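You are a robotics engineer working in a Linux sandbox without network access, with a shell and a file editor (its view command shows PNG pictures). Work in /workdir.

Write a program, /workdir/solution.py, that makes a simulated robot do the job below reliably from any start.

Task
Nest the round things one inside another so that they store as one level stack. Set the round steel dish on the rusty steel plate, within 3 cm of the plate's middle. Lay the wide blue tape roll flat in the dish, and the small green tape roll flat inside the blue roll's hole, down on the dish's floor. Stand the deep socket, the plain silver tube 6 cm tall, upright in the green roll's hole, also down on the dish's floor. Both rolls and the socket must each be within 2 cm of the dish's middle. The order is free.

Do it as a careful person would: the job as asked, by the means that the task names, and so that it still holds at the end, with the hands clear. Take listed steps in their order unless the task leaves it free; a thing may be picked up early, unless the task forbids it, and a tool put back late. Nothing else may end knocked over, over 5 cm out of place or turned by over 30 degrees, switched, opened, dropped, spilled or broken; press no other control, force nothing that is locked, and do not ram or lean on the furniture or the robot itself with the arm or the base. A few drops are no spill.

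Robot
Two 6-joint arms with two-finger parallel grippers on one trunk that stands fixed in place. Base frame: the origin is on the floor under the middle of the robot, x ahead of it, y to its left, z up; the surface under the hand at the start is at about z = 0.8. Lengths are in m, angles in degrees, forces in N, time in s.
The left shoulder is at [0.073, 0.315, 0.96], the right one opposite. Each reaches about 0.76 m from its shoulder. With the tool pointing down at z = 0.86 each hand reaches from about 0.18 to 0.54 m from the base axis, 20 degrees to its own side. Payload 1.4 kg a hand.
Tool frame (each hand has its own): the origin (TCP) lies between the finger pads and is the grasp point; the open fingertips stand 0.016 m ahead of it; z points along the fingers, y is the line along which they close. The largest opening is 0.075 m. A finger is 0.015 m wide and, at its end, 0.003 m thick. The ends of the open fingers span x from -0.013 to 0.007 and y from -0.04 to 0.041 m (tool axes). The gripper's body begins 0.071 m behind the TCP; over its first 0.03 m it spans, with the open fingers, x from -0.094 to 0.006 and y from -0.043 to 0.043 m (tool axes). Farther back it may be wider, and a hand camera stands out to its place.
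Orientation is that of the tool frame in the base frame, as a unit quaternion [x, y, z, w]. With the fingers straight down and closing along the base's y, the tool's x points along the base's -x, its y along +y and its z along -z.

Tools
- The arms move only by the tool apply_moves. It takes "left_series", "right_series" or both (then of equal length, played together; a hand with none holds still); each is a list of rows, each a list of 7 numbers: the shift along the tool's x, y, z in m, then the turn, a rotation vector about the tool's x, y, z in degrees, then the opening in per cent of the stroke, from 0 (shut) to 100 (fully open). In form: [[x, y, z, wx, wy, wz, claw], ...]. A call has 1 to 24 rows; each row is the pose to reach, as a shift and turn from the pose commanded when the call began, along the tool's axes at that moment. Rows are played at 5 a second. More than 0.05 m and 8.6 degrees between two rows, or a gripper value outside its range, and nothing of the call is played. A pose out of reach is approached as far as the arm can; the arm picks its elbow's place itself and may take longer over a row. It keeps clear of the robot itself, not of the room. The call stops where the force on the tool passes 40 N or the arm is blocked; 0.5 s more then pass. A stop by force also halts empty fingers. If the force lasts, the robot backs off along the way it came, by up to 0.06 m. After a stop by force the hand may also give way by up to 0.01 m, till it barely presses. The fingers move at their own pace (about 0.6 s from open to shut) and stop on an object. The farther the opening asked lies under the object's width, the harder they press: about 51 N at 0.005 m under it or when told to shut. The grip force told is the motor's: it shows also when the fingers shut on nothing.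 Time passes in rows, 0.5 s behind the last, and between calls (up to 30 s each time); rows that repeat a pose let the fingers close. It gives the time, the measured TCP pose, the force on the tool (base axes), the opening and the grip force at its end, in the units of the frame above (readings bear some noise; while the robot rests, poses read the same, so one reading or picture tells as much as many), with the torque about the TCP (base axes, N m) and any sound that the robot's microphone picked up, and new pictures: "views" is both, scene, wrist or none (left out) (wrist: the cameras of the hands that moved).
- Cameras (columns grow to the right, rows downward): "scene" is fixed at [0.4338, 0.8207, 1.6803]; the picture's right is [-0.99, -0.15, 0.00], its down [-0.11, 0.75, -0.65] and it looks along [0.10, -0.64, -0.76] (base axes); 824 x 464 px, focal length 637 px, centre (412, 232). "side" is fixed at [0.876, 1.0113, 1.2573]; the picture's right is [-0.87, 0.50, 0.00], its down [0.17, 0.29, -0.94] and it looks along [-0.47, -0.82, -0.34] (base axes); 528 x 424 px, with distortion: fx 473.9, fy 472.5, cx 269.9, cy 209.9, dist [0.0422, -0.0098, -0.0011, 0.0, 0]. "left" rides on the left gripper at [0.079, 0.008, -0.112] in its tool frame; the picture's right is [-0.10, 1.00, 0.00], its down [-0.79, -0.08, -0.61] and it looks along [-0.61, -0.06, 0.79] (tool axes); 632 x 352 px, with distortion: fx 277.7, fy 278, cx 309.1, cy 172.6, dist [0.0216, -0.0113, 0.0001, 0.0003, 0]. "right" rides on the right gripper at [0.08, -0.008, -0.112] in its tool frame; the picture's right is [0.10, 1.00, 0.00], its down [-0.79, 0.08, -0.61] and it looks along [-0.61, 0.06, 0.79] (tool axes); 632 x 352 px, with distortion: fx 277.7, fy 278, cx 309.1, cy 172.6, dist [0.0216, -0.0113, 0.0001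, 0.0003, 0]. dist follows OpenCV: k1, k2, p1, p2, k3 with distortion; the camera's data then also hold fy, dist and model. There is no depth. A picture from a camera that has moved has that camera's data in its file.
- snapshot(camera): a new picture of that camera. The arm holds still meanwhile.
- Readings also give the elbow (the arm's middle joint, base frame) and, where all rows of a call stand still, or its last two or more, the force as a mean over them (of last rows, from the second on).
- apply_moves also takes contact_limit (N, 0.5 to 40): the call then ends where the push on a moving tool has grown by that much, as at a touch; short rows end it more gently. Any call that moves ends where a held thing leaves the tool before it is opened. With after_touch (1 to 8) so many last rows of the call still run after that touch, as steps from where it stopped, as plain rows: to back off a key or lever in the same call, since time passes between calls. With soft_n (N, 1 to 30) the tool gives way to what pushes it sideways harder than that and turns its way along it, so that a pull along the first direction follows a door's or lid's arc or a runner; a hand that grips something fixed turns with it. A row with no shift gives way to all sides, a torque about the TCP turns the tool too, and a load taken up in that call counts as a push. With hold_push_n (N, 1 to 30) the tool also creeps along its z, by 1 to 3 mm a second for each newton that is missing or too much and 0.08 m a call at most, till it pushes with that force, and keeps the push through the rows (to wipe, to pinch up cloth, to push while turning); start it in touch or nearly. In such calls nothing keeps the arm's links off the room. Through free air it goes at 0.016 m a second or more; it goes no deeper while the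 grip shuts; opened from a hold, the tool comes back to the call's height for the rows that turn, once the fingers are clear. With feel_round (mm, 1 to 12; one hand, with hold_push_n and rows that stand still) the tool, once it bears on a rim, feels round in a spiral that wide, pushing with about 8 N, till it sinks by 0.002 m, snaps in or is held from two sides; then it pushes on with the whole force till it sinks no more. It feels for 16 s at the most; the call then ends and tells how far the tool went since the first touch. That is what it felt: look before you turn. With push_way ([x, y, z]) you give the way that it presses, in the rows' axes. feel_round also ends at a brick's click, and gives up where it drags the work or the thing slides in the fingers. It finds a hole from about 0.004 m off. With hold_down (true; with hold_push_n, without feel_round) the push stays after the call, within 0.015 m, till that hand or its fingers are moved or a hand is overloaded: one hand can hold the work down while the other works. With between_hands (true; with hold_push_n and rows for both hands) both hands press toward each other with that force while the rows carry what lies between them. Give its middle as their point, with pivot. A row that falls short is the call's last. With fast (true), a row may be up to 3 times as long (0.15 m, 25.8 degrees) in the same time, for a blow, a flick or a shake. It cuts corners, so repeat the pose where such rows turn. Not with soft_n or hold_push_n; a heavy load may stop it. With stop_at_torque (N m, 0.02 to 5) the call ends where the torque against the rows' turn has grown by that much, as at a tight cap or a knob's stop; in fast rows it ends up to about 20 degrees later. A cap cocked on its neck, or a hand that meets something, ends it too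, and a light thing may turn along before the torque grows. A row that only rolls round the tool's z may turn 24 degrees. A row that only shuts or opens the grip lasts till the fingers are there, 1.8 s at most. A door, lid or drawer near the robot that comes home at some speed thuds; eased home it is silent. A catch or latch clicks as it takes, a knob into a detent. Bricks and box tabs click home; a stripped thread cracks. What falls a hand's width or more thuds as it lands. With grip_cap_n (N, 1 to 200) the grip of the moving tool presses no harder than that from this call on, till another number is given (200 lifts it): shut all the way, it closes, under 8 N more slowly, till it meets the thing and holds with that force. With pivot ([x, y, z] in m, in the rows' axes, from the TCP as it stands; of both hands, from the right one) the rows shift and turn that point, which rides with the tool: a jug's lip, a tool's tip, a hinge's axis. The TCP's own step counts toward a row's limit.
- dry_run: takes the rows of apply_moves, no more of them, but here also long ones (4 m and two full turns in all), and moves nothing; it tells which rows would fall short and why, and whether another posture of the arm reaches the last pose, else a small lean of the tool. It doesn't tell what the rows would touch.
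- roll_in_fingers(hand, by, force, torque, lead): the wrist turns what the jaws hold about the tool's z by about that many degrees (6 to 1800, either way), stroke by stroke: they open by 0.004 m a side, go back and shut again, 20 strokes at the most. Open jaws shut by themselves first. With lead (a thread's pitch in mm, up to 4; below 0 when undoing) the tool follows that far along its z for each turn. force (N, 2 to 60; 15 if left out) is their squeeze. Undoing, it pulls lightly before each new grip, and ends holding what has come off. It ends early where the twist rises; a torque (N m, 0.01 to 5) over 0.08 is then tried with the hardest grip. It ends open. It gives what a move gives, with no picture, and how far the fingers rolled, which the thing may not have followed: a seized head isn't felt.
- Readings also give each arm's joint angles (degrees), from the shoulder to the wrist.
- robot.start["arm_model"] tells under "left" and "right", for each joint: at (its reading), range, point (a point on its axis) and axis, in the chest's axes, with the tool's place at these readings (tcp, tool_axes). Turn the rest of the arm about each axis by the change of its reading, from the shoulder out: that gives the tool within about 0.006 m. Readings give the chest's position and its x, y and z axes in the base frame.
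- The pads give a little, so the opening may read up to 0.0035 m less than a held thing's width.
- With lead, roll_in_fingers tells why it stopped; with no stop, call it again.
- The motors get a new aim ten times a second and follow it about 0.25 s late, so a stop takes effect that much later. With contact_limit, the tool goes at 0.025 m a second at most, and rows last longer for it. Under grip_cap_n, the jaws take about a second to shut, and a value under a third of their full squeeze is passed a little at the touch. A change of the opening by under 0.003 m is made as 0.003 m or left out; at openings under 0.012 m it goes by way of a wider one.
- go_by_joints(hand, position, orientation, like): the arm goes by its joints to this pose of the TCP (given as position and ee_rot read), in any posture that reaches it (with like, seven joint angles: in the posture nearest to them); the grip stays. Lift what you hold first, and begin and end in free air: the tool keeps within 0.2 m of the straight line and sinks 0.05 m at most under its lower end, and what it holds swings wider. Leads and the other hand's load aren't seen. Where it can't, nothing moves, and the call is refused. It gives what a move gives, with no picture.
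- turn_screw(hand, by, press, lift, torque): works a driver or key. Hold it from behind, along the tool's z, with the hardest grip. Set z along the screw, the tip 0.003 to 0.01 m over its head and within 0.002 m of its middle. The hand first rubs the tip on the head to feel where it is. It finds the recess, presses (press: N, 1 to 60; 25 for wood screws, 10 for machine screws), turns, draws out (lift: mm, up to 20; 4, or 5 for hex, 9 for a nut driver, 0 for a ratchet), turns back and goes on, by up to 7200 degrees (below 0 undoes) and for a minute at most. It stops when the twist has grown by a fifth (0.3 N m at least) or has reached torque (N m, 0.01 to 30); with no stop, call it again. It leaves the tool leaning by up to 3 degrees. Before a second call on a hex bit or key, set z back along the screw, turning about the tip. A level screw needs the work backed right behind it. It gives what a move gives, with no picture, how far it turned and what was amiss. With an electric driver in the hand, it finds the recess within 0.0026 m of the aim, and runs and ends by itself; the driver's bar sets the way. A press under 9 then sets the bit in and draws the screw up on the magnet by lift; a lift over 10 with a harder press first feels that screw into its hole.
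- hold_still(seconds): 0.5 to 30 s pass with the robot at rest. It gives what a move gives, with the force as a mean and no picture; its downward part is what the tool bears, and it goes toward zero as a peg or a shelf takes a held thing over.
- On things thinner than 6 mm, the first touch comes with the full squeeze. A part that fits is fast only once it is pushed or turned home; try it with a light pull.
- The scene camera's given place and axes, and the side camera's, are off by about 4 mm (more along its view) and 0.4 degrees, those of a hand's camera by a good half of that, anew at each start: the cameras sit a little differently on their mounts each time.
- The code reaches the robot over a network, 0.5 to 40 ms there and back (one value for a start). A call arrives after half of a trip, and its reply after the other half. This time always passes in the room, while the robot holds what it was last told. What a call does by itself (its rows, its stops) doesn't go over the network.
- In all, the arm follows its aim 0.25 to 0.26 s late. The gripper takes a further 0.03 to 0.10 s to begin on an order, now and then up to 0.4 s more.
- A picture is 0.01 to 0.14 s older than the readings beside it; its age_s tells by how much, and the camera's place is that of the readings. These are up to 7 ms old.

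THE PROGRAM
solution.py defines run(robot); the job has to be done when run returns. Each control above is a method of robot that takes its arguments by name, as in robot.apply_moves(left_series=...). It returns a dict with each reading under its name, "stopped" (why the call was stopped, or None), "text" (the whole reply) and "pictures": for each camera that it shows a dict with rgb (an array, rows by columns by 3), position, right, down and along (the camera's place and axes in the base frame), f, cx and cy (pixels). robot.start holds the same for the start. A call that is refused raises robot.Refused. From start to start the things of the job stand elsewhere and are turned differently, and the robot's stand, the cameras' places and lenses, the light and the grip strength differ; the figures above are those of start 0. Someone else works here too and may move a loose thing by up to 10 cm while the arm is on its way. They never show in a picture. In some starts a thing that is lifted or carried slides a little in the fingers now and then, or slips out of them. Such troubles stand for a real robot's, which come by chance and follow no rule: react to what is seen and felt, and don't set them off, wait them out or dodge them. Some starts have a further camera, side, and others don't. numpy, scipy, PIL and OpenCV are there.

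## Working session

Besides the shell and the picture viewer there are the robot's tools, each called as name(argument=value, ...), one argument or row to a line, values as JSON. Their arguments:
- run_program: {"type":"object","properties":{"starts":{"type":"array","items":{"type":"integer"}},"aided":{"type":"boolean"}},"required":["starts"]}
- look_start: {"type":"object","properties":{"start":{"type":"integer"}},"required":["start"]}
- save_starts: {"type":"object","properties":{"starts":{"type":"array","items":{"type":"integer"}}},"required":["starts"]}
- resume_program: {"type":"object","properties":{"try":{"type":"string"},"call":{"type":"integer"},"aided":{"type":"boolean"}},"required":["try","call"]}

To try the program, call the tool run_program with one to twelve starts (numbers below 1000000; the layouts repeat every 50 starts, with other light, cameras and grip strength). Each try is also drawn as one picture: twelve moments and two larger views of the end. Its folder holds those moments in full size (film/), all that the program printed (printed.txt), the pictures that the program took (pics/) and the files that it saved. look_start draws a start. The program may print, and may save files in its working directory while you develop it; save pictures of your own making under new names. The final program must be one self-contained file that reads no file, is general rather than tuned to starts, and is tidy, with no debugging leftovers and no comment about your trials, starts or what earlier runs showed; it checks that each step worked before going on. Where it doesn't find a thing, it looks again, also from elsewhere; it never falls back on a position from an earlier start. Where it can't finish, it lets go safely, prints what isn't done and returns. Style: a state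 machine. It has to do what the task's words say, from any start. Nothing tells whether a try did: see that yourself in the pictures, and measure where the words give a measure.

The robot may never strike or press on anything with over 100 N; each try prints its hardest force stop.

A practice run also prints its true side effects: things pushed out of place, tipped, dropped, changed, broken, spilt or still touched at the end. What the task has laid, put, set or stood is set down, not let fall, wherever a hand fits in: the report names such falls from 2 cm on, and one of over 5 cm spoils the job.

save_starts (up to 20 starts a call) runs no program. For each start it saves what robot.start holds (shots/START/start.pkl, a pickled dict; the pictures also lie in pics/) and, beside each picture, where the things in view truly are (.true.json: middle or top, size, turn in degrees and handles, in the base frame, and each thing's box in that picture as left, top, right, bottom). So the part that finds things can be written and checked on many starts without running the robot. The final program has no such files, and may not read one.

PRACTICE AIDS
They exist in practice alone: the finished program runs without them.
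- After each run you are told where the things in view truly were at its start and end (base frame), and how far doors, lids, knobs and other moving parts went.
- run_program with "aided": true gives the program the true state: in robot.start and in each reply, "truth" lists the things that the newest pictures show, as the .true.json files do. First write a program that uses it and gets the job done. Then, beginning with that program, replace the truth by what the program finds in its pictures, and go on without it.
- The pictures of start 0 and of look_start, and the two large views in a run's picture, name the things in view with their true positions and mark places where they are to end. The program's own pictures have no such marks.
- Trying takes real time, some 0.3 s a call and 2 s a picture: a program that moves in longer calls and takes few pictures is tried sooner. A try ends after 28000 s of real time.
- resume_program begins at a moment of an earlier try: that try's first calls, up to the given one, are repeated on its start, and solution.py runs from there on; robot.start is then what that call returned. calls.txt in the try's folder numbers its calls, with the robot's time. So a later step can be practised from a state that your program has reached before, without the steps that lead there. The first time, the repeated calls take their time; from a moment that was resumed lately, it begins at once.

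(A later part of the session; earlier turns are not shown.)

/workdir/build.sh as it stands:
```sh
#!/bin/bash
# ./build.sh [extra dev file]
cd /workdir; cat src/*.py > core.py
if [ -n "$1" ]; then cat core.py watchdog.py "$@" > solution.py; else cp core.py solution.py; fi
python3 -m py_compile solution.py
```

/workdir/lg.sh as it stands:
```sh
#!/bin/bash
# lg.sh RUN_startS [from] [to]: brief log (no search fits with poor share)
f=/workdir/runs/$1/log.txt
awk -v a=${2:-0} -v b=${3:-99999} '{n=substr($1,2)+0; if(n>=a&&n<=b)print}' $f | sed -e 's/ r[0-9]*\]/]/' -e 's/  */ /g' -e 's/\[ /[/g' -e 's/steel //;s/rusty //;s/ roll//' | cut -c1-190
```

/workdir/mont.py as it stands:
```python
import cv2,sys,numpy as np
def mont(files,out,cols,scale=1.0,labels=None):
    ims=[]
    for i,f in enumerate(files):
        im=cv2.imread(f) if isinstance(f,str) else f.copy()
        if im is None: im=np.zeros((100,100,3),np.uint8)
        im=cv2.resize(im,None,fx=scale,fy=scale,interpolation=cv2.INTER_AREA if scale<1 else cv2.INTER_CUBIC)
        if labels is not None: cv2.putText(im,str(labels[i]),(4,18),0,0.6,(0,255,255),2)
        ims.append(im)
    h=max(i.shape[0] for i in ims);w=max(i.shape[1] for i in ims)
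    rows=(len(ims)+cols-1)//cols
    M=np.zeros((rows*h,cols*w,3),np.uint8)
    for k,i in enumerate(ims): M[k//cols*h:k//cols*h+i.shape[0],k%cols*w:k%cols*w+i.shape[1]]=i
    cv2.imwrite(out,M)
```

```bash
cd /workdir && cat src/e_scene.py; cat devhooks.py; cat br.sh
```

```text
# ---------------------------------------------------------------- what stands where

ORDER = (DISH, GREEN, BLUE, SOCKET)
NEST = {DISH: PLATE, GREEN: DISH, BLUE: GREEN, SOCKET: GREEN}
LEEWAY = {DISH: 0.017, GREEN: 0.01, BLUE: 0.011, SOCKET: 0.009}    # from the middle of the nest
SHELF = TABLE + 0.164    # what the things in the box stand on
PARKED = np.array([-30, -18, 120, 58, 90, 0.0])
OTHER_HAND = Round("other hand", 0.14, 0.0, 0.4)


class Scene:
    """The furniture and the things of the job, as last measured."""

    def __init__(self, arms, carton):
        self.arms = arms
        self.edge = carton[0, 3] - CARTON.length / 2 - 0.3    # of the bench, on the robot's side
        self.furniture = {CARTON: carton, PLANK: shift(-0.01, 0.85, 0) @ shift(carton[:3, 3])}
        self.poses = {}
        self.riders = {}    # the dish's contents in its frame, while its own pose is unknown

    def standing(self, *without):
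        loads = [entry for arm in self.arms for entry in arm.held()]
        return [entry for entry in [*self.furniture.items(), *self.poses.items(), *loads] if entry[0] not in without]

    def obstacles(self, arm, *without):
        other, = (candidate for candidate in self.arms if candidate is not arm)
        return [(BENCH, shift(self.edge - 0.012 + BENCH.length / 2, 0, 0)), (STAND, shift(-0.04, 0, 0)),
                (CLUTTER, self.furniture[CARTON] @ shift((CARTON.length - CLUTTER.length) / 2, 0, 0)),
                (OTHER_HAND, shift(*other.frames(PARKED)[4][:2, 3], 0.9)),
                *self.standing(*without, *(shape for shape, _ in arm.held()))]

    def room(self, points, *without):
        return np.min([shape.distance(carry(inverse(pose), points)) for shape, pose in self.standing(*without)], 0)

    def top(self, shape):
        return carry(self.poses[shape], shape.height * UP)

    def boxed(self, pose):
        return CARTON.distance(carry(inverse(self.furniture[CARTON]), pose[:3, 3])) < 0

    def free_spots(self, shape):
        """Places on the bench with room round a thing, each with the cost of being near others or the edge."""
        x, y = np.meshgrid(self.edge + shape.outer + np.arange(0.04, 0.3, 0.025), np.arange(-0.3, 0.46, 0.05))
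        spots = np.c_[x.ravel(), y.ravel(), np.full(x.size, TABLE)]
        room = self.room(spots + 0.02 * UP, shape) - shape.outer
        costs = 0.1 / (spots[:, 0] - self.edge) + 0.1 / np.maximum(room, 0.01)
        return zip(shift(spots[room > 0.045]), costs[room > 0.045])

    # ---- the stack

    def contents(self):
        return [shape for shape in ORDER[1:] if {shape, DISH} <= self.poses.keys()
                and apart(self.poses[shape], self.poses[DISH]) < DISH.floor_radius]

    def on_floor(self, point):
        """The pose of a thing that stands on the dish's floor under a point."""
        dish = self.poses[DISH]
        return dish @ shift(*carry(inverse(dish), point)[:2], DISH.floor)

    def seat(self, shape):
        """Where a thing belongs. The blue roll has to clear both the green one and the dish's wall."""
        nest = self.poses[NEST[shape]]
        if shape is DISH:
            return shift(carry(nest, PLATE.height * UP))
        middle = 0.7 * nest[:3, 3] + 0.3 * self.poses[DISH][:3, 3] if shape is BLUE else nest[:3, 3]
        return shift(self.on_floor(middle)[:3, 3])

    def in_nest(self, shape):
        """Whether a thing lies level, all the way down and near the middle of its nest."""
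        if not {shape, DISH, NEST[shape]} <= self.poses.keys():
            return False
        pose = self.poses[shape]
        covered = set(self.contents()) & set(ORDER[ORDER.index(shape) + 1:])
        return (apart(pose, self.poses[NEST[shape]]) < LEEWAY[shape] * (1.6 if covered else 1) and slope(pose) < 5
                and abs(pose[2, 3] - self.seat(shape)[2, 3]) < 0.008
                and (shape is DISH or apart(pose, self.poses[DISH]) < 0.02))

    # ---- measuring

    def forget(self, shape):
        for other in self.contents() if shape is DISH else ():
            self.riders[other] = inverse(self.poses[DISH]) @ self.poses.pop(other)
        self.poses.pop(shape, None)
        self.riders.pop(shape, None)

    def put(self, shape, pose):
        """Notes the pose of a thing. What is in the dish goes with it."""
        self.forget(shape)
        self.poses[shape] = pose
        while shape is DISH and self.riders:
            other, lie = self.riders.popitem()
            self.poses[other] = pose @ lie

    def measure_stack(self, view):
        """Measures the dish, its contents and the plate anew. Returns what the view bears out and what it denies."""
        seen, missed = set(), set()
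        for shape in (DISH, *self.contents(), PLATE):
            if shape in self.poses:
                guess, spread = self.poses[shape], RESTING
                if DISH in seen and shape is not PLATE:
                    guess, spread = self.on_floor(guess[:3, 3]), SEATED
                found = fit(shape, guess, view, self.standing(shape), spread)
                if found.share > 0.72 and found.shown > 0.18:
                    self.put(shape, found.pose)
                    seen.add(shape)
                elif found.share < 0.5 and found.shown > 0.15:
                    missed.add(shape)
        return seen, missed

    def haunts(self, shape):
        """Where a thing may rest: the height, and the middle and half size of the area."""
        yield TABLE, np.array([self.edge + 0.3, 0.05]), np.array([0.33, 0.55])
        if shape is SOCKET:
            yield SHELF, self.furniture[CARTON][:2, 3] - [0.09, 0], np.array([0.09, 0.15])
        if shape is not PLATE and PLATE in self.poses:
            yield TABLE + PLATE.height, self.poses[PLATE][:2, 3], np.array([0.09, 0.09])
        if shape in ORDER[1:] and DISH in self.poses:
            yield self.poses[DISH][2, 3] + DISH.floor, self.poses[DISH][:2, 3], np.array([0.06, 0.06])

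    def verify(self, shape, guess, view):
        found = fit(shape, guess, view, self.standing(shape), RESTING)
        return found if found.share > 0.75 and found.shown > (0.18 if shape is PLATE else 0.25) else None

    def search(self, shape, view, near=None):
        """The best match for a thing in a view, anywhere or near a point."""
        best, merit, reach = None, 0, 0.13 if shape is SOCKET else 0.2
        for base, middle, half in self.haunts(shape):
            low, high = middle - half, middle + half
            if near is not None:
                low, high = np.maximum(low, near[:2] - reach), np.minimum(high, near[:2] + reach)
            if (low < high).all():
                area = np.c_[low - shape.reach, high + shape.reach]
                for score, guess in propose(shape, view, area, base, self.standing(shape)):
                    possible = base == SHELF or self.room(guess[:3, 3] + 0.01 * UP, PLATE, *ORDER) > 0
                    found = possible and self.verify(shape, guess, view)
                    if found and score * found.share ** 2 > merit:
                        best, merit = found, score * found.share ** 2
        return best

    def search_under_dish(self, view):
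        """The best match for the plate under the dish, which hides its rust."""
        guesses = shift(*self.poses[DISH][:2, 3], TABLE) @ turn("z", np.arange(0, 180, 10))
        fits = filter(None, (self.verify(PLATE, guess, view) for guess in guesses))
        return max(fits, key=lambda found: found.share ** 3 * found.shown, default=None)

    def spot(self, shape, views):
        """Searches views for a thing of which no pose is known; tells whether it is found."""
        for view in views:
            found = shape not in self.poses and self.search(shape, view)
            if found:
                self.put(shape, found.pose)
        return shape in self.poses

    def sight(self, shape, view, near):
        """Measures a thing where it was, or else near a point; tells whether it is there."""
        found = shape in self.poses and self.verify(shape, self.poses[shape], view)
        found = found or self.search(shape, view, near)
        if not found and shape is PLATE and DISH in self.poses and self.poses[DISH][2, 3] > TABLE + 0.006:
            found = self.search_under_dish(view)
        if not found and shape in self.poses and shape in ORDER[:3]:
            askew = fit_widely(shape, self.poses[shape], view, self.standing(shape), LOOSE)
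            found = askew.share > 0.8 and askew.shown > 0.4 and askew
        if found:
            self.put(shape, found.pose)
        return bool(found)

    def lookouts(self, arm, point, size):
        """Postures for a look at a point, the best first and each well apart from those before."""
        if arm.load:
            lie = arm.load[1]
            orientations = turn("z", np.arange(0, 360, 10)) @ inverse(lie) @ shift(lie[:3, 3])
            aside = np.copysign(0.09, lie[1, 3])
        else:
            swing, tilt, roll = grid(np.arange(-45, 46, 15), np.arange(0, 81, 10), (-90, -45, 0, 45, 90))
            orientations, aside = aimed(arm.heading(point) + swing, tilt, roll), 0.0
        which, distance = grid(np.arange(len(orientations)), 0.17 + size + np.array([0, 0.04, 0.1]))
        tools = viewpoints(point, orientations[which], distance) @ shift(0, aside, 0)
        joints, eyes = arm.joints_for(tools), carry(tools, [CAMERA])[:, 0]
        slant = np.degrees(np.arccos(unit(eyes - point)[:, 2]))
        costs = arm.strain(joints) + (np.maximum(slant - 25, 0) / 20) ** 2 + 12 * distance
        taken = []
        for k in np.argsort(costs)[:np.isfinite(costs).sum()]:
            if all(np.linalg.norm(eyes[k] - eye) > 0.08 for eye in taken) and not any(
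                    shape.hides(carry(inverse(pose), [point]), carry(inverse(pose), eyes[k]), 0.003)[0]
                    for shape, pose in self.furniture.items()
            ) and arm.clearance(joints[k], self.obstacles(arm), STROKE) > 0.025:
                taken.append(eyes[k])
                yield joints[k]

# ======== dev hooks
import time as _time, pickle as _pk, traceback as _tb
np.set_printoptions(precision=1,suppress=True,linewidth=200)
_T0=_time.time();_S={'t':0,'n':0,'pic':0,'truth':{}};_FITS=[]
_NAMES={'steel plate':PLATE,'steel parts dish':DISH,'masking tape':BLUE,'insulating tape':GREEN,'deep socket':SOCKET}
_LOG=open('log.txt','w')
def _p(*a): print(f"[{_S['n']} t{_S['t']:.0f} r{_time.time()-_T0:.0f}]",*a,flush=True,file=_LOG)
_print=print
def print(*a,**k):
    if 'file' not in k: _p('!!',*a)
    _print(*a,**k)
def _truth(d):
    for t in d.get('truth') or []:
        if t['name'] in _NAMES:
            k=_NAMES[t['name']];o=_S['truth'].get(k);_S['truth'][k]=t;j=_S.get('job')
            if o and j and not (j.arm.load and j.thing is k) and (np.linalg.norm(np.subtract(o['centre'],t['centre']))>.02 or abs(o['tilt']-t['tilt'])>15): _p('MOVED',k.name,np.array(o['centre'])*1000,np.array(t['centre'])*1000,'yaw',o['yaw'],t['yaw'],'tilt',t['tilt'])
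class _Robot:
    def __init__(s,r): s.r=r;s.start=r.start;s.Refused=r.Refused;_truth(r.start)
    def __getattr__(s,k):
        def call(**kw):
            d=getattr(s.r,k)(**kw);_S['n']+=1;_S['t']=d.get('t',_S['t']);_truth(d)
            for p in (d.get('pictures') or {}).values(): p['id']=_S['n']
            if d.get('stopped'): _p('STOP',d['stopped'])
            return d
        return call
def _wrap(cls,name,after=None,before=None):
    f=getattr(cls,name)
    def g(s,*a,**k):
        if before: before(s,*a,**k)
        r=f(s,*a,**k)
        if after: after(s,r,*a,**k)
        return r
    setattr(cls,name,g)
for _st in State:
    if _st is not State.END: _wrap(Job,_st.name.lower(),before=lambda s,n=_st.name:_p('==',n,s.thing.name if s.thing else ''))
def _tilt(T): return round(float(np.degrees(np.arccos(np.clip(-T[2,2],-1,1)))))
def _plan(s,r):
    t=s.transfer
    if t: _p('plan',t.arm.side,'cost %.1f'%t.cost,'tilt',_tilt(t.grasp.tool),'spot',None if t.spot is None else t.spot[:2,3]*1000,'q',t.arm.joints_for(s.scene.poses[s.thing]@t.pick@t.grasp.tool))
_wrap(Job,'plan',_plan)
_wrap(Job,'calibrate',lambda s,r,arm,m:_p('cal',arm.side,'views',len(r),'bias',arm.bias,'mount',difference(arm.mount,np.eye(4))[:3]*1000,'edge %.0f'%(s.scene.edge*1000)))
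def _gl(s,r,tool,*a,**k):
    if VERBOSE: _p('  glide',s.side,tool[:3,3]*1000,'err',difference(s.tool,tool)*np.r_[[1000]*3,[1]*3],'sag',s.sag)
_wrap(Arm,'glide',_gl)
_wrap(Arm,'settle',lambda s,r,tool,*a:_p('  settled',tool[:3,3]*1000,'err',difference(s.tool,tool)*np.r_[[1000]*3,[1]*3]))
_wrap(Arm,'grip',lambda s,r,o:_p('  grip',o,'width',s.width))
_wrap(Arm,'travel',lambda s,r,g,*a:_p('  travel',s.side,s.tool[:3,3]*1000,'tilt',_tilt(s.tool),'dq',s.joints-g))
_fit=fit
_fitw=fit_widely
def fit(*a,**k):
    r=_fit(*a,**k)
    return r if _S.get('wide') else _note(r,'fit',*a)
def fit_widely(*a):
    _S['wide']=1;r=_fitw(*a);_S['wide']=0
    return _note(r,'wide',*a)
def _note(r,kind,shape,guess,view,solids,spread,*a):
    if isinstance(shape,Fingers): return r
    views=[view];kind='seat' if spread is SEATED else 'hand' if kind=='fit' and spread is not RESTING else kind
    c=carry(r.pose,[0,0,shape.height/2]);t=_S['truth'].get(shape);pid=[v.picture.get('id',0) for v in views]
    _p('    '+kind,shape.name,pid,'at',r.pose[:3,3]*1000,'slope %.1f share %.2f shown %.2f'%(slope(r.pose),r.share,r.shown),'moved',(r.pose[:3,3]-guess[:3,3])*1000,*(('TRUE err',(c-t['centre'])*1000,t['tilt']) if t else ()))
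    _FITS.append(dict(kind=kind,args=a,name=shape.name,guess=guess,spread=spread,pose=r.pose,share=r.share,shown=r.shown,truth=t,solids=[(s.name,p) for s,p in solids],
        views=[dict(id=v.picture.get('id',0),pose=v.pose,free=np.packbits(v.free>0),cam={k:x for k,x in v.picture.items() if k!='rgb'}) for v in views]))
    for v in views: _PICS.setdefault((v.picture.get('id',0),v.picture['rgb'].shape),v.picture['rgb'])
    return r
_wrap(Job,'survey',lambda s,r:_p('furniture',{k.name:v[:2,3]*1000 for k,v in s.scene.furniture.items()}))
_wrap(Job,'check',lambda s,r:_p('nested',[k.name for k in ORDER if k in s.nested]))
_wrap(Job,'run',before=lambda s:_S.update(job=s))
_PLAY=[];_CAL=[]
_wrap(Arm,'play',lambda s,r,aims:_PLAY[-1].update(q1=s.joints),lambda s,aims:_PLAY.append(dict(side=s.side,q0=s.joints,a0=s.aim,aims=np.array(aims),sag=s.sag,load=s.load and s.load[0].name,n=_S['n'])))
_wrap(Arm,'view',lambda s,r,picture=None,joints=None:(_CAL.append((s.side,r.picture['id'],s.joints if joints is None else joints,s.width,{k:x for k,x in r.picture.items() if k!='rgb'},dict(_S['truth']))),_PICS.setdefault((r.picture['id'],r.picture['rgb'].shape),r.picture['rgb'])))
_PICS={};VERBOSE=False
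_run=run
def run(robot):
    try: _run(_Robot(robot))
    except Exception: print(_tb.format_exc())
    _pk.dump((_PLAY,[(*c[:5],{k.name:v for k,v in c[5].items()}) for c in _CAL]),open('play.pkl','wb'))
    _LOG.close();_pk.dump((_FITS,{k:cv2.imencode('.png',v)[1] for k,v in _PICS.items()}),open('fits.pkl','wb'))
#!/bin/bash
# br.sh RUN from to [pattern]: very brief log
./lg.sh $1 ${2:-0} ${3:-9999} | grep -E "${4:-==|plan |!!|STOP|nested|MOVED}" | sed -e 's/moved \[[^]]*\]//;s/ t[0-9]*\]/]/;s/TRUE err/E/;s/share /s/;s/shown /v/;s/slope /sl/;s/  */ /g' | cut -c1-130
```

```bash
cd /workdir && cat src/f_job.py
```

```text
# ---------------------------------------------------------------- the job

ROUNDS = 10      # of planning for each thing
SETBACKS = 12    # after which the job is given up


class State(Enum):
    SURVEY = auto()
    CHOOSE = auto()
    PLAN = auto()
    DRAG = auto()
    GRASP = auto()
    PLACE = auto()
    SEEK = auto()
    CHECK = auto()
    RECOVER = auto()
    FINISH = auto()
    END = auto()


@dataclass
class Transfer:
    cost: float
    arm: Arm
    grasp: Grasp
    pick: np.ndarray           # the turn about the thing's axis at which it is taken
    spot: np.ndarray = None    # where it is set down for a new grasp, if not in its nest
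    attempts: int = 0          # at setting it down


class Job:
    def __init__(self, robot):
        self.robot = robot
        self.arms = [Arm(robot, side) for side in ("left", "right")]
        self.scene = self.thing = self.transfer = None
        self.surveyed = False
        self.seen_by = {}    # the arm whose camera last measured each thing
        self.nested = set()
        self.rounds = dict.fromkeys(ORDER, 0)
        self.setbacks = 0

    def run(self):
        state = State.SURVEY
        while state is not State.END:
            try:
                state = getattr(self, state.name.lower())()
            except (Setback, self.robot.Refused) as trouble:
                print(f"{state.name.lower()}: {trouble}")
                self.setbacks += 1
                state = State.RECOVER if self.setbacks < SETBACKS + 6 else State.END
        left = [shape.name for shape in ORDER if shape not in self.nested]
        print("Not in place: " + ", ".join(left) if left else "All four things are nested on the plate.")

    # ---- moving

    def go(self, posture, opening=None):
        if opening is not None and not self.arm.load:
            self.arm.opening = opening
        self.arm.travel(posture, self.scene.obstacles(self.arm))

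    def park(self, arm):
        if np.abs(arm.joints - PARKED).max() > 5:
            arm.travel(PARKED, self.scene.obstacles(arm))

    def take_up(self, arm):
        """Makes an arm the working one and has the other out of its way."""
        for other in self.arms:
            if other is not arm:
                self.arm = other
                self.park(other)
        self.arm = arm

    # ---- looking

    def fixed_views(self):
        return [View(self.robot.snapshot(camera=name)["pictures"][name])
                for name in ("scene", "side") if name in self.robot.start["pictures"]]

    def looks(self, point, size, count):
        for posture in itertools.islice(self.scene.lookouts(self.arm, point, size), count):
            self.go(posture, STROKE)
            yield self.arm.view()

    def sight(self, shape, view, near):
        there = self.scene.sight(shape, view, near)
        self.seen_by[shape] = self.arm if there else None
        return there

    def clues(self, shape):
        """Points to look at for a thing, and how often: where it was, where the fixed cameras have it, all over."""
        scene = self.scene
        in_box = [carry(scene.furniture[CARTON], [-0.11, y, CARTON.height + 0.015]) for y in (0.11, -0.05)]
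        if shape in scene.poses:
            yield scene.top(shape), 2
        elif shape is SOCKET and self.rounds[SOCKET] == 1:
            yield in_box[0], 2
        if shape is PLATE and DISH in scene.poses and scene.poses[DISH][2, 3] > TABLE + 0.006:
            scene.forget(shape)
            yield scene.poses[DISH][:3, 3], 3
        if not self.arm.load:
            self.park(self.arm)
        for view in self.fixed_views():
            scene.forget(shape)
            if scene.spot(shape, [view]):
                yield scene.top(shape), 2
        on_bench = [np.array([scene.edge + x, y, TABLE + 0.02])
                    for x, y in ((0.15, 0.3), (0.38, 0.3), (0.15, 0.1), (0.15, -0.1), (0.15, -0.3), (0.15, 0.5))]
        for point in on_bench + (in_box if shape is SOCKET else []):
            scene.forget(shape)
            yield point, 1
        scene.forget(shape)

    def locate(self, shape, arm=None):
        """Looks for a thing with a hand's camera till it is found, and has a second look if it is off to a side."""
        for point, count in self.clues(shape):
            self.take_up(arm or self.arms[int(point[1] < -0.08 and point[2] < SHELF)])
            for _ in range(3):
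                if not any(self.sight(shape, view, point) for view in self.looks(point, shape.reach, count)):
                    break
                aim, point, count = point, self.scene.top(shape), 2
                if np.linalg.norm(point - aim) < 0.05:
                    return
        raise Setback(f"the {shape.name} is not to be found")

    def confirm(self, pose):
        """Measures the thing from close by; tells whether it is still about where the plan has it."""
        if not self.sight(self.thing, self.arm.view(), pose[:3, 3]):
            return False
        change = difference(self.scene.poses[self.thing], pose)
        return np.linalg.norm(change[:3]) < 0.015 and np.linalg.norm(change[3:]) < 10

    def inspect(self, view):
        """Measures how the thing lies in the fingers; tells whether it is seen there."""
        arm = self.arm
        (thing, pose), = arm.held()
        axes, pad, solids = np.kron(np.eye(2), arm.tool[:3, :3]), carry(arm.tool, PAD), self.scene.standing(thing)
        found = fit(thing, pose, view, solids, axes * [0.002, 0.001, 0.002, 3, 2, 2], about=pad)
        if found.share < 0.8:
            slid = fit_widely(thing, raised(pose, -0.006), view, solids, axes * [0.006, 0.001, 0.007, 4, 8, 3], pad)
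            found = slid if slid.share > found.share + 0.05 else found
        seen = found.share > 0.65 and found.shown > 0.2
        if seen:
            arm.load = thing, inverse(arm.tool) @ found.pose
        return seen

    def calibrate(self, arm, middle):
        """Looks at the bench from several sides and corrects the arm's readings by its grain."""
        self.take_up(arm)
        scene, pictures, postures = self.scene, [], []
        for x, y, swing, tilt in ((0.15, 0.14, 0, 10), (0.15, 0.06, -40, 0), (0.17, 0.06, -35, 30), (0.18, 0.02, 0, 35),
                                  (0.17, 0, 35, 30), (0.15, 0, 40, 0), (0.15, -0.04, 0, 0), (0.15, -0.14, 0, 15)):
            for back in (0, 0.04, 0.08):
                point = np.array([scene.edge + x - back / 2, middle - arm.sign * (y - back), TABLE])
                posture = arm.joints_for(viewpoints(point, aimed(arm.heading(point) - arm.sign * swing, tilt), 0.25))
                if np.isfinite(arm.strain(posture)) and arm.clearance(posture, scene.obstacles(arm), STROKE) > 0.03:
                    self.go(posture, STROKE)
                    pictures.append(arm.picture())
                    postures.append(arm.joints)
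                    break
        arm.find_fingers(pictures)
        views = [arm.view(*entry) for entry in zip(pictures, postures)]
        grains = [grain(view, scene.standing()) for view in views]
        matches = {(i, j): match(grains[i], grains[j]) for i, j in itertools.combinations(range(len(views)), 2)}
        if sum(len(pairs) > 0 for pairs in matches.values()) < 4:
            raise Setback(f"the {arm.side} hand sees too little of the bench")
        arm.calibrate(np.array(postures), np.array([view.eye for view in views]), matches)
        return [arm.view(*entry) for entry in zip(pictures, postures)]

    # ---- planning

    def neighbours(self, pose):
        """The parts of the stack among which the fingers have to work at a pose."""
        poses = self.scene.poses
        if DISH in poses and apart(pose, poses[DISH]) < DISH.floor_radius:
            return DISH, PLATE, *self.scene.contents()
        return (PLATE,) if pose[2, 3] > TABLE + 0.008 else ()

    def holds(self, arm, pose):
        """The grasps that an arm can have on the thing at a pose, each with its cost and turn."""
        scene, thing, near = self.scene, self.thing, self.neighbours(pose)
        solids = scene.obstacles(arm, thing, *near)
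        if thing is DISH and BLUE in near:
            solids.append((replace(BLUE, outer=BLUE.outer - 0.004), scene.poses[BLUE]))
        for grasp in rim_grasps(pose) if thing is SOCKET and scene.boxed(pose) else grasps(thing):
            if set(near) - {thing, PLATE}:
                grasp = replace(grasp, opening=grasp.release)
            cost, pick = best_turn(arm, pose, grasp, grasp.exit, solids)
            if np.isfinite(cost):
                yield cost + grasp.cost, grasp, pick

    def landing(self, arm, goal, grasp):
        """The cost of setting the thing down at a goal with a grasp, and the best turn for that."""
        solids = self.scene.obstacles(arm, self.thing, *self.neighbours(goal))
        return best_turn(arm, raised(goal, 0.003), grasp, HOVER * UP, solids)

    def direct(self, pose):
        """The best transfer of the thing from a pose into its nest."""
        seat = self.scene.seat(self.thing)
        ways = [Transfer(cost + self.landing(arm, seat, grasp)[0], arm, grasp, pick)
                for arm in self.arms for cost, grasp, pick in self.holds(arm, pose)]
        return min((way for way in ways if np.isfinite(way.cost)), key=lambda way: way.cost, default=None)

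    def stopovers(self, arm, pose, cost, grasp, pick):
        """Transfers to free spots on the bench."""
        for spot, risk in self.scene.free_spots(self.thing):
            more = self.landing(arm, spot, grasp)[0] + risk + 3 * apart(spot, pose)
            if np.isfinite(more):
                yield Transfer(cost + more, arm, grasp, pick, spot)

    def staged(self, pose):
        """The best transfer of the thing to a spot from which it can be put into its nest."""
        ways = [way for arm in self.arms for hold in sorted(self.holds(arm, pose), key=lambda hold: hold[0])[:3]
                for way in self.stopovers(arm, pose, *hold)]
        return next((way for way in sorted(ways, key=lambda way: way.cost)[:40] if self.direct(way.spot)), None)

    def as_held(self):
        return replace(self.transfer.grasp, tool=inverse(self.arm.load[1]))

    def goal(self):
        """Where the thing is to go. The blue roll leaves more room on the side of the fingers."""
        if self.transfer.spot is not None:
            return self.transfer.spot
        aside = 0.0025 * unit((self.arm.tool - self.arm.held()[0][1])[:3, 3] * [1, 1, 0])
        return shift(aside * (self.thing is BLUE)) @ self.scene.seat(self.thing)

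    def hooks(self, arm, pose):
        """Tool poses, from the thing's place, in which the shut fingers reach into it; the best first."""
        swing, tilt, roll = grid(np.arange(-30, 31, 10), np.arange(25, 66, 5), np.arange(-90, 91, 15))
        hooks = (turn("z", arm.heading(pose[:3, 3]) + swing) @ shift(0.025 - self.thing.inner, 0, self.thing.height - 0.01)
                 @ aimed(0, tilt, roll) @ shift(0.001, 0, -0.016))
        joints = arm.joints_for(shift(pose[:3, 3]) @ hooks)
        costs = arm.strain(joints) + (tilt / 25) ** 2
        clear = arm.clearance(joints, self.scene.obstacles(arm, self.thing), 0.0) > 0.004
        return [hooks[k] for k in np.argsort(costs) if clear[k] and np.isfinite(costs[k])][:30]

    def pulls(self, arm, pose):
        """Clear ways along which to draw the thing, each with the cost of the grasp at its end."""
        for length, veer in itertools.product((0.06, 0.1, 0.14, 0.18), (0, -20, 20)):
            way = carry(turn("z", arm.heading(pose[:3, 3]) + veer), [-length, 0, 0])
            path = pose[:3, 3] + np.linspace(0.25, 1, 4)[:, None] * way
            if self.scene.room(path, self.thing).min() > self.thing.outer + 0.01:
                costs = [cost for cost, _, _ in self.holds(arm, shift(0.8 * way) @ pose)]
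                if costs:
                    yield min(costs) + 20 * length, arm, way

    # ---- the states

    def survey(self):
        left, right = self.arms
        for arm in self.arms:
            arm.anchor()
            if self.scene is None:
                arm.follow([np.r_[arm.joints[0], PARKED[1:]], PARKED])
            else:
                self.park(arm)
        views = self.fixed_views()
        carton = find_carton(views)
        if carton is None:
            raise Setback("the cardboard box is not to be seen")
        self.scene = scene = Scene(self.arms, carton)
        glance = right.picture(), right.joints
        pail = scene.furniture[PAIL] = find_pail([views[0], right.view(*glance)], scene.standing())
        for shape in (BLUE, GREEN, DISH, PLATE):
            scene.spot(shape, views)
        scene.furniture[PAIL] = shift(0.09 * unit((right.base - pail[:3, 3]) * [1, 1, 0])) @ pail
        close = self.calibrate(right, -0.12)
        scene.furniture[PAIL] = find_pail([views[0], right.view(*glance), *close[:2]], scene.standing(PAIL))
        close += self.calibrate(left, 0.2)
        for shape in (BLUE, GREEN, DISH, PLATE):
            scene.spot(shape, close)
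        self.surveyed = True
        return State.CHOOSE

    def choose(self):
        waiting = [shape for shape in ORDER if shape not in self.nested]
        if not waiting or self.setbacks >= SETBACKS or self.rounds[waiting[0]] >= ROUNDS:
            return State.FINISH
        self.thing = waiting[0]
        self.rounds[self.thing] += 1
        return State.PLAN

    def plan(self):
        scene, thing, nest = self.scene, self.thing, NEST[self.thing]
        for shape in (*([] if thing is DISH else [DISH]), nest, thing):
            if not self.seen_by.get(shape) or shape not in scene.poses:
                self.locate(shape)
        pose = scene.poses[thing]
        self.transfer = (None if scene.boxed(pose) else self.direct(pose)) or self.staged(pose)
        if not self.transfer:
            return State.DRAG
        self.take_up(self.transfer.arm)
        if thing is DISH and self.seen_by[nest] is not self.arm:
            self.locate(nest, self.arm)
        if scene.boxed(pose) and self.seen_by[thing] is not self.arm:
            self.locate(thing, self.arm)
        return State.GRASP

    def drag(self):
        """Hooks the shut fingers into a thing that is out of reach and draws it to where it can be grasped."""
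        scene, thing = self.scene, self.thing
        pose = scene.poses[thing]
        pulls = [pull for arm in self.arms for pull in self.pulls(arm, pose)] if thing is not SOCKET else []
        for _, arm, way in sorted(pulls, key=lambda pull: pull[0]):
            path = shift(pose[:3, 3] + np.linspace(0, 1, 5)[:, None] * way)
            for hook in self.hooks(arm, pose):
                joints = arm.joints_for(np.concatenate([path, raised(path[[0, -1]], 0.03)]) @ hook)
                if np.isfinite(arm.strain(joints)).all() \
                        and arm.clearance(joints, scene.obstacles(arm, thing), 0.0).min() > 0.003:
                    self.pull(arm, hook, way)
                    return State.CHOOSE
        raise Setback(f"no grasp fits the {thing.name} where it is")

    def pull(self, arm, hook, way):
        poses, thing = self.scene.poses, self.thing
        self.take_up(arm)
        self.go(arm.joints_for(raised(shift(poses[thing][:3, 3]) @ hook, 0.03)), 0.0)
        if self.confirm(poses[thing]):
            tool = shift(poses[thing][:3, 3]) @ hook
            arm.settle(raised(tool, 0.016))
            for part in (0, 0.33, 0.67, 1):
                arm.glide(shift(part * way) @ tool)
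            arm.glide(shift(0.96 * way + 0.035 * UP) @ tool)
            self.scene.put(thing, shift(way) @ poses[thing])
            self.seen_by[thing] = None

    def grasp(self):
        scene, thing, arm, grasp = self.scene, self.thing, self.arm, self.transfer.grasp
        hold, pose = self.transfer.pick @ grasp.tool, scene.poses[thing]
        back = edgewise(pose @ hold, grasp.exit)
        self.go(arm.joints_for(shift(back) @ pose @ hold), grasp.opening)
        if not scene.boxed(pose) and not self.confirm(pose):
            return State.CHOOSE
        tool = scene.poses[thing] @ hold
        arm.settle(shift(0.55 * back) @ tool)
        arm.glide(tool)
        arm.settle(tool, 0.0015)
        if arm.miss(tool) > 0.006:
            raise Setback(f"the fingers do not get round the {thing.name}")
        arm.grip(0.0)
        if abs(arm.width - grasp.width) > 0.006:
            raise Setback(f"the fingers closed to {arm.width} m, not on the {thing.name}")
        scene.forget(thing)
        arm.load = thing, inverse(hold)
        arm.glide(shift(grasp.exit) @ arm.tool)
        arm.settle(shift(grasp.exit) @ tool, 0.006, (1, 1, 1))
        if not self.inspect(arm.view()):
            raise Setback(f"the {thing.name} is not seen in the fingers")
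        return State.PLACE

    def place(self):
        scene, thing, arm, transfer = self.scene, self.thing, self.arm, self.transfer
        nest = NEST[thing] if transfer.spot is None else None
        transfer.attempts += 1
        cost, put = self.landing(arm, self.goal(), self.as_held())
        if not np.isfinite(cost):
            raise Setback(f"the {thing.name} cannot be set down as it is held")

        def tool(height):
            return raised(self.goal(), height) @ put @ inverse(arm.load[1])

        self.go(arm.joints_for(tool(HOVER)))
        borne_out = not nest or transfer.attempts > 1
        for height in (HOVER, 0.03):
            arm.settle(tool(height), 0.003)
            view = arm.view()
            self.inspect(view)
            seen, missed = scene.measure_stack(view) if nest else ((), ())
            borne_out = nest in seen or (borne_out and nest not in missed)
            if nest in missed:
                break
        if not borne_out:
            arm.glide(tool(HOVER))
            return State.SEEK
        if nest and thing is not DISH:
            arm.settle(tool(0.025), 0.0012, (1, 1, 0.3))
        arm.glide(tool(0.006), 0.006)
        if arm.tool[2, 3] < tool(0.012)[2, 3]:
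            arm.settle(tool(0.005), 0.002, (1, 1, 0))
        arm.glide(tool(-0.002 if nest else -0.005), 0.004, free=False)
        seen = self.inspect(arm.view())
        (_, pose), = arm.held()
        down = pose[2, 3] < self.goal()[2, 3] + 0.009 and slope(pose) < 9
        if not down and (nest or (seen and transfer.attempts < 5)):
            raise Setback(f"the {thing.name} does not go down level")
        arm.relax()
        arm.grip(transfer.grasp.release)
        arm.load, self.seen_by[thing] = None, None
        scene.put(thing, pose)
        arm.glide(shift(edgewise(arm.tool, HOVER * UP)) @ arm.tool, 0.008)
        return State.CHECK

    def seek(self):
        """Looks for the nest with the load in hand. If the stack has been moved, the load has to wait on the bench."""
        base = PLATE if self.thing is DISH else DISH
        before = self.scene.poses[base]
        self.locate(base, self.arm)
        if self.transfer.attempts >= 3 or (base is DISH and apart(before, self.scene.poses[base]) > 0.008):
            self.set_aside()
        return State.PLACE

    def set_aside(self):
        ways = self.stopovers(self.arm, self.arm.tool, 0.0, self.as_held(), self.transfer.pick)
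        self.transfer.spot = min(ways, key=lambda way: way.cost, default=self.transfer).spot

    def check(self):
        """Looks at the stack from up to three sides and notes what is well nested."""
        scene = self.scene
        expected, self.nested = self.nested | ({self.thing} if self.transfer.spot is None else set()), set()
        if not expected:
            return State.CHOOSE
        if DISH not in scene.poses:
            self.locate(DISH)
        point = scene.top(DISH)
        for view in self.looks(point, DISH.outer - 0.03, 3):
            if self.sight(DISH, view, point):
                seen, missed = scene.measure_stack(view)
                doubts = (expected - seen) | (missed & {PLATE})
                if doubts:
                    lost = {shape for shape in (*ORDER, PLATE) if shape in doubts and not scene.sight(shape, view, point)}
                    seen = scene.measure_stack(view)[0] - ({DISH} if PLATE in lost else set())
                self.nested |= {shape for shape in seen & expected if scene.in_nest(shape)}
            if self.nested == expected:
                break
        for shape in expected:
            self.seen_by[shape] = self.arm if shape in self.nested else None
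        if DISH not in self.nested:
            self.seen_by[PLATE] = None
        return State.CHOOSE

    def recover(self):
        """Frees the hand, finds out whether it still holds the thing and picks the way on."""
        arm, scene, transfer = self.arm, self.scene, self.transfer
        if not self.surveyed:
            return State.SURVEY if self.setbacks < 3 else State.FINISH
        arm.grip(arm.opening if arm.load or not transfer else max(arm.opening, transfer.grasp.opening))
        if arm.load and (arm.width < transfer.grasp.width - 0.005
                         or (self.thing is DISH and not self.inspect(arm.view()))):
            (thing, pose), = arm.held()
            arm.load = None
            scene.put(thing, shift(*pose[:2, 3], SHELF if scene.boxed(raised(pose, -0.08)) else TABLE))
            arm.grip(transfer.grasp.release)
        if arm.clearance(arm.joints, scene.obstacles(arm)) < 0.012:
            arm.glide(raised(arm.tool, HOVER))
        arm.anchor()
        self.seen_by.clear()
        if not arm.load:
            return State.CHECK if transfer else State.CHOOSE
        if transfer.attempts >= 2 or self.setbacks >= SETBACKS or NEST[self.thing] not in scene.poses:
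            self.set_aside()
        return State.PLACE

    def finish(self):
        for arm in self.arms if self.scene else ():
            self.arm = arm
            self.park(arm)
        return State.END


def run(robot):
    Job(robot).run()
```

```bash
cd /workdir && ./build.sh devhooks.py && cat tp.py && cat dev.py | head -60 && nproc
```

```text
"""offline planning from the truth"""
from dev import *
import core as C,time,sys
np.set_printoptions(precision=0,suppress=True,linewidth=190)
N={'steel plate':C.PLATE,'steel parts dish':C.DISH,'masking tape':C.BLUE,'insulating tape':C.GREEN,'deep socket':C.SOCKET}
class R:
    class Refused(Exception): pass
def setup(s):
    d,T=load(s);r=R();r.start=d;j=C.Job(r);so=np.array(T['deep socket']['centre'])
    j.scene=sc=C.Scene(j.arms,C.shift(so[0]+.11,so[1]-.134,.8));sc.furniture[C.PAIL]=C.shift(so[0]-.044,so[1]-.515,.8)
    for n,sh in N.items():
        c=np.array(T[n]['centre']);sc.poses[sh]=C.shift(c-[0,0,sh.height/2])@C.turn('z',T[n]['yaw'] if sh is C.PLATE else 0)
    for a in j.arms: a.joints=C.PARKED.copy();a.follow=lambda p,*k,a=a:setattr(a,'joints',np.array(p[-1]))
    return j
def tilt(T): return round(float(np.degrees(np.arccos(np.clip(-T[2,2],-1,1)))))
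def job(s,j=None):
    j=j or setup(s);sc=j.scene;o=[]
    for th in C.ORDER:
        j.thing=th
        for k in range(4):
            pose=sc.poses[th];t=(None if sc.boxed(pose) else j.direct(pose)) or j.staged(pose)
            try:
                if not t:
                    def pull(arm,hook,way): o.append('drag%d/%d'%(np.linalg.norm(way)*100,tilt(hook)));j.take_up(arm);j.go(arm.joints_for(C.raised(C.shift(pose[:3,3])@hook,.03)),0.);sc.put(th,C.shift(way)@pose);arm.joints=arm.joints_for(C.shift(way+pose[:3,3]+[0,0,.035])@hook)
                    j.pull=pull;j.drag();continue
                j.take_up(t.arm);a=t.arm;j.transfer=t
                if not list(C.itertools.islice(sc.lookouts(a,C.carry(pose,th.height*C.UP),th.reach),1)): o.append('NOLOOK')
                hold=t.pick@t.grasp.tool;j.go(a.joints_for(C.shift(t.grasp.exit)@pose@hold),t.grasp.opening);sc.forget(th);a.load=th,C.inverse(hold);a.opening=0
                g=j.goal();c,put=j.landing(a,g,j.as_held());j.go(a.joints_for(C.raised(g,C.HOVER)@put@hold));a.load=None;a.opening=t.grasp.release;sc.put(th,g)
                o.append('%s%d:%.0f'%(a.side[0].upper(),tilt(t.grasp.tool),t.cost)+('>%d,%d'%((g[0,3]-sc.edge)*100,g[1,3]*100) if t.spot is not None else ''))
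                if t.spot is None: break
            except C.Setback as e: o.append('FAIL(%s)'%e);j.arm.load=None;sc.put(th,sc.seat(th));break
        o.append('|')
    return o
if __name__=='__main__':
    for s in (map(int,sys.argv[1:]) if sys.argv[1:] else range(40)):
        t=time.time();print(s,*job(s),'%.0fs'%(time.time()-t),flush=True)
import json,pickle,glob,os,cv2
import numpy as np
from mont import mont
def load(s):
    d=pickle.load(open(f'shots/{s}/start.pkl','rb'))
    T={}
    for f in glob.glob(f'shots/{s}/pics/*.true.json'):
        for t in json.load(open(f))['things']: T.setdefault(t['name'],t)
    return d,T
def proj(p,P):
    R=np.array([p['right'],p['down'],p['along']]); q=(np.asarray(P,float)-np.array(p['position']))@R.T
    x=q[...,0]/q[...,2];y=q[...,1]/q[...,2]
    if 'dist' in p:
        k1,k2,p1,p2,k3=p['dist'];r2=x*x+y*y;s=1+k1*r2+k2*r2*r2
        x,y=x*s+2*p1*x*y+p2*(r2+2*x*x),y*s+p1*(r2+2*y*y)+2*p2*x*y
    return np.stack([p['f']*x+p['cx'],p.get('fy',p['f'])*y+p['cy']],-1)
def ortho(p,c,z,half,res):
    n=int(2*half/res); u=(np.arange(n)-n/2+.5)*res
    Y,X=np.meshgrid(c[1]-u,c[0]-u)
    uv=proj(p,np.stack([X,Y,np.full_like(X,z)],-1)).astype(np.float32)
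    return cv2.remap(np.ascontiguousarray(p['rgb'][...,::-1]),uv[...,0],uv[...,1],cv2.INTER_CUBIC)
def circ(c,r,z,n=90):
    a=np.linspace(0,2*np.pi,n); return np.stack([c[0]+r*np.cos(a),c[1]+r*np.sin(a),np.full(n,z)],-1)
def drawc(im,p,P,col,sc=1):
    q=(P-np.array(p['position']))@np.array(p['along'])
    if q.min()<0.02: return
    uv=proj(p,P)
    if np.abs(uv).max()>3000: return
    cv2.polylines(im,[(((uv+.5)*sc-.5)*16).astype(np.int32)],False,col,1,cv2.LINE_AA,4)
def rect(t,z):
    a=np.radians(t['yaw']);R=np.array([[np.cos(a),-np.sin(a)],[np.sin(a),np.cos(a)]])
    q=np.array([[1,1],[1,-1],[-1,-1],[-1,1],[1,1]])*[.085,.055]@R.T+t['centre'][:2]
    return np.c_[q,np.full(5,z)]
def overlay(p,T,sc=1):
    im=cv2.resize(np.ascontiguousarray(p['rgb'][...,::-1]),None,fx=sc,fy=sc,interpolation=cv2.INTER_CUBIC)
    for n,r,z in [('steel parts dish',.074,.842),('masking tape',.056,.825),('insulating tape',.031,.819),('deep socket',.0125,1.024)]:
        drawc(im,p,circ(T[n]['centre'],r,z),(0,255,255),sc)
    drawc(im,p,rect(T['steel plate'],.812),(0,255,255),sc)
    return im
def pic(f):
    p=json.load(open(f[:-3]+'json'));p['rgb']=cv2.imread(f)[...,::-1].copy();return p
2
```

run_program(
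  starts=[0,5,17,24],
  aided=true,
)

```text
start 0: the program ran to its end; ended at 456 s after 245 calls; force stops 0; side effects: none; picture: runs/013_start0/film.png
truly, at the start (base frame, m): steel parts dish middle [0.593, 0.346, 0.821], turned -159.0 degrees; steel plate middle [0.568, -0.032, 0.806], turned 57.0 degrees; masking tape middle [0.469, -0.299, 0.812], turned -59.0 degrees; insulating tape middle [0.755, 0.196, 0.809], turned -165.0 degrees; deep socket middle [0.768, 0.065, 0.994], turned -90.0 degrees; drift punch middle [0.725, -0.178, 0.976], turned -70.0 degrees; red pail middle [0.724, -0.45, 0.98], turned -90.0 degrees; ball bearing race middle [0.71, -0.118, 0.97], turned -90.0 degrees; rusty 11 mm combination wrench middle [0.768, -0.195, 0.968], turned -2.0 degrees; 9 mm combination wrench middle [0.763, -0.165, 0.968], turned -10.0 degrees; pail handle middle [0.678, -0.581, 1.023], turned to -0.0 degrees (shut 0.0, open 237.0); rusty 11 mm combination wrench middle [0.703, 0.002, 0.968], turned -88.0 degrees; spark plug box middle [0.807, -0.179, 0.986], turned -60.0 degrees; steel case lid middle [0.767, -0.068, 0.961], turned to -0.0 degrees (shut 0.0, open 100.0); 3/8 in combination wrench middle [0.72, 0.001, 0.975], turned -76.0 degrees
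truly, at the end (base frame, m): steel parts dish middle [0.568, -0.037, 0.833], turned 150.0 degrees; steel plate middle [0.568, -0.032, 0.806], turned 57.0 degrees; masking tape middle [0.567, -0.042, 0.838], turned -41.0 degrees; insulating tape middle [0.568, -0.039, 0.835], turned 176.0 degrees; deep socket middle [0.572, -0.038, 0.856], turned -87.0 degrees
truly, parts that move: pail handle turns from 0 (shut) to 237 (open) degrees: -0 at the start, -0 to -0 on the way, -0 at the end; steel case lid turns from 0 (shut) to 100 (open) degrees: -0 at the start, -0 to -0 on the way, -0 at the end
grasp: the green roll is not seen in the fingers
grasp: the right arm stopped: stopped in row 7 (right hand): the held thing left the tool; the commanded pose is now the measured one
All four things are nested on the plate.

start 5: the program ran to its end; ended at 826 s after 483 calls; force stops 0; side effects: none; picture: runs/013_start5/film.png
truly, at the start (base frame, m): steel parts dish middle [0.47, 0.282, 0.821], turned 149.0 degrees; steel plate middle [0.501, -0.087, 0.806], turned -160.0 degrees; masking tape middle [0.515, -0.269, 0.812], turned -164.0 degrees; insulating tape middle [0.762, 0.118, 0.809], turned -134.0 degrees; deep socket middle [0.718, 0.015, 0.994], turned -90.0 degrees; drift punch middle [0.675, -0.228, 0.976], turned -70.0 degrees; ball bearing race middle [0.66, -0.168, 0.97], turned -90.0 degrees; rusty 11 mm combination wrench middle [0.718, -0.245, 0.968], turned -2.0 degrees; 9 mm combination wrench middle [0.713, -0.215, 0.968], turned -10.0 degrees; red pail middle [0.674, -0.5, 0.98], turned -90.0 degrees; rusty 11 mm combination wrench middle [0.653, -0.048, 0.968], turned -88.0 degrees; steel case lid middle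 [0.717, -0.118, 0.961], turned to -0.0 degrees (shut 0.0, open 100.0); spark plug box middle [0.757, -0.229, 0.986], turned -60.0 degrees; 3/8 in combination wrench middle [0.67, -0.049, 0.975], turned -76.0 degrees; 10 mm combination wrench middle [0.685, -0.039, 0.968], turned -94.0 degrees; rivet tin middle [0.72, -0.05, 0.982], turned -82.0 degrees
truly, at the end (base frame, m): steel parts dish middle [0.506, -0.083, 0.833], turned 121.0 degrees; steel plate middle [0.501, -0.087, 0.806], turned -160.0 degrees; masking tape middle [0.507, -0.084, 0.838], turned -154.0 degrees; insulating tape middle [0.508, -0.088, 0.835], turned -152.0 degrees; deep socket middle [0.509, -0.087, 0.856], turned -89.0 degrees; red pail middle [0.674, -0.5, 0.98], turned -90.0 degrees; pail handle middle [0.628, -0.631, 1.023], turned to -0.0 degrees (shut 0.0, open 237.0)
truly, parts that move: steel case lid turns from 0 (shut) to 100 (open) degrees: -0 at the start, -0 to -0 on the way, -0 at the end; pail handle turns from 0 (shut) to 237 (open) degrees: -0 at the start, -0 to -0 on the way, -0 at the end
drag: no grasp fits the green roll where it is
grasp: the fingers do not get round the green roll
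grasp: the fingers do not get round the green roll
grasp: the fingers do not get round the green roll
place: the socket does not go down level
All four things are nested on the plate.

start 17: the program ran to its end; ended at 441 s after 242 calls; force stops 0; side effects: none; picture: runs/013_start17/film.png
truly, at the start (base frame, m): steel parts dish middle [0.48, 0.269, 0.821], turned -28.0 degrees; steel plate middle [0.566, -0.082, 0.806], turned 171.0 degrees; masking tape middle [0.482, -0.282, 0.812], turned -77.0 degrees; insulating tape middle [0.687, 0.325, 0.809], turned 156.0 degrees; deep socket middle [0.768, 0.065, 0.994], turned -90.0 degrees; red pail middle [0.724, -0.45, 0.98], turned -90.0 degrees; drift punch middle [0.725, -0.178, 0.976], turned -70.0 degrees; ball bearing race middle [0.71, -0.118, 0.97], turned -90.0 degrees; rusty 11 mm combination wrench middle [0.768, -0.195, 0.968], turned -2.0 degrees; 9 mm combination wrench middle [0.763, -0.165, 0.968], turned -10.0 degrees; pail handle middle [0.678, -0.581, 1.023], turned to -0.0 degrees (shut 0.0, open 237.0); rusty 11 mm combination wrench middle [0.703, 0.002, 0.968], turned -88.0 degrees; steel tool case middle [0.767, -0.068, 0.881], turned -90.0 degrees; spark plug box middle [0.807, -0.179, 0.986], turned -60.0 degrees; steel case lid middle [0.767, -0.068, 0.961], turned to -0.0 degrees (shut 0.0, open 100.0); 3/8 in combination wrench middle [0.72, 0.001, 0.975], turned -76.0 degrees
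truly, at the end (base frame, m): steel parts dish middle [0.568, -0.086, 0.833], turned -95.0 degrees; steel plate middle [0.566, -0.082, 0.806], turned 171.0 degrees; masking tape middle [0.572, -0.086, 0.838], turned -48.0 degrees; insulating tape middle [0.572, -0.091, 0.835], turned 126.0 degrees; deep socket middle [0.575, -0.089, 0.856], turned -103.0 degrees
truly, parts that move: pail handle turns from 0 (shut) to 237 (open) degrees: -0 at the start, -0 to -0 on the way, -0 at the end; steel case lid turns from 0 (shut) to 100 (open) degrees: -0 at the start, -0 to -0 on the way, -0 at the end
All four things are nested on the plate.

start 24: the program ran to its end; ended at 453 s after 246 calls; force stops 1, the hardest at 40 N; side effects: none; picture: runs/013_start24/film.png
truly, at the start (base frame, m): steel parts dish middle [0.553, 0.333, 0.821], turned 110.0 degrees; steel plate middle [0.488, -0.1, 0.806], turned 108.0 degrees; masking tape middle [0.453, -0.279, 0.812], turned 101.0 degrees; insulating tape middle [0.747, 0.195, 0.809], turned -14.0 degrees; deep socket middle [0.768, 0.065, 0.994], turned -90.0 degrees; drift punch middle [0.725, -0.178, 0.976], turned -70.0 degrees; red pail middle [0.724, -0.45, 0.98], turned -90.0 degrees; ball bearing race middle [0.71, -0.118, 0.97], turned -90.0 degrees; rusty 11 mm combination wrench middle [0.768, -0.195, 0.968], turned -2.0 degrees; 9 mm combination wrench middle [0.763, -0.165, 0.968], turned -10.0 degrees; pail handle middle [0.678, -0.581, 1.023], turned to -0.0 degrees (shut 0.0, open 237.0); spark plug box middle [0.807, -0.179, 0.986], turned -60.0 degrees; rusty 11 mm combination wrench middle [0.703, 0.002, 0.968], turned -88.0 degrees; steel case lid middle [0.767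, -0.068, 0.961], turned to -0.0 degrees (shut 0.0, open 100.0)
truly, at the end (base frame, m): steel parts dish middle [0.492, -0.105, 0.833], turned 44.0 degrees; steel plate middle [0.488, -0.1, 0.806], turned 108.0 degrees; masking tape middle [0.491, -0.109, 0.838], turned 117.0 degrees; insulating tape middle [0.494, -0.106, 0.835], turned -47.0 degrees; deep socket middle [0.492, -0.107, 0.856], turned -100.0 degrees
truly, parts that move: pail handle turns from 0 (shut) to 237 (open) degrees: -0 at the start, -0 to -0 on the way, -0 at the end; steel case lid turns from 0 (shut) to 100 (open) degrees: -0 at the start, -0 to -0 on the way, -0 at the end
place: the right arm stopped: stopped in row 1 (right hand): the force on the tool passed its limit at 40 N (the readings are from after the stop); the commanded pose is now the measured one
grasp: the fingers do not get round the blue roll
All four things are nested on the plate.
```

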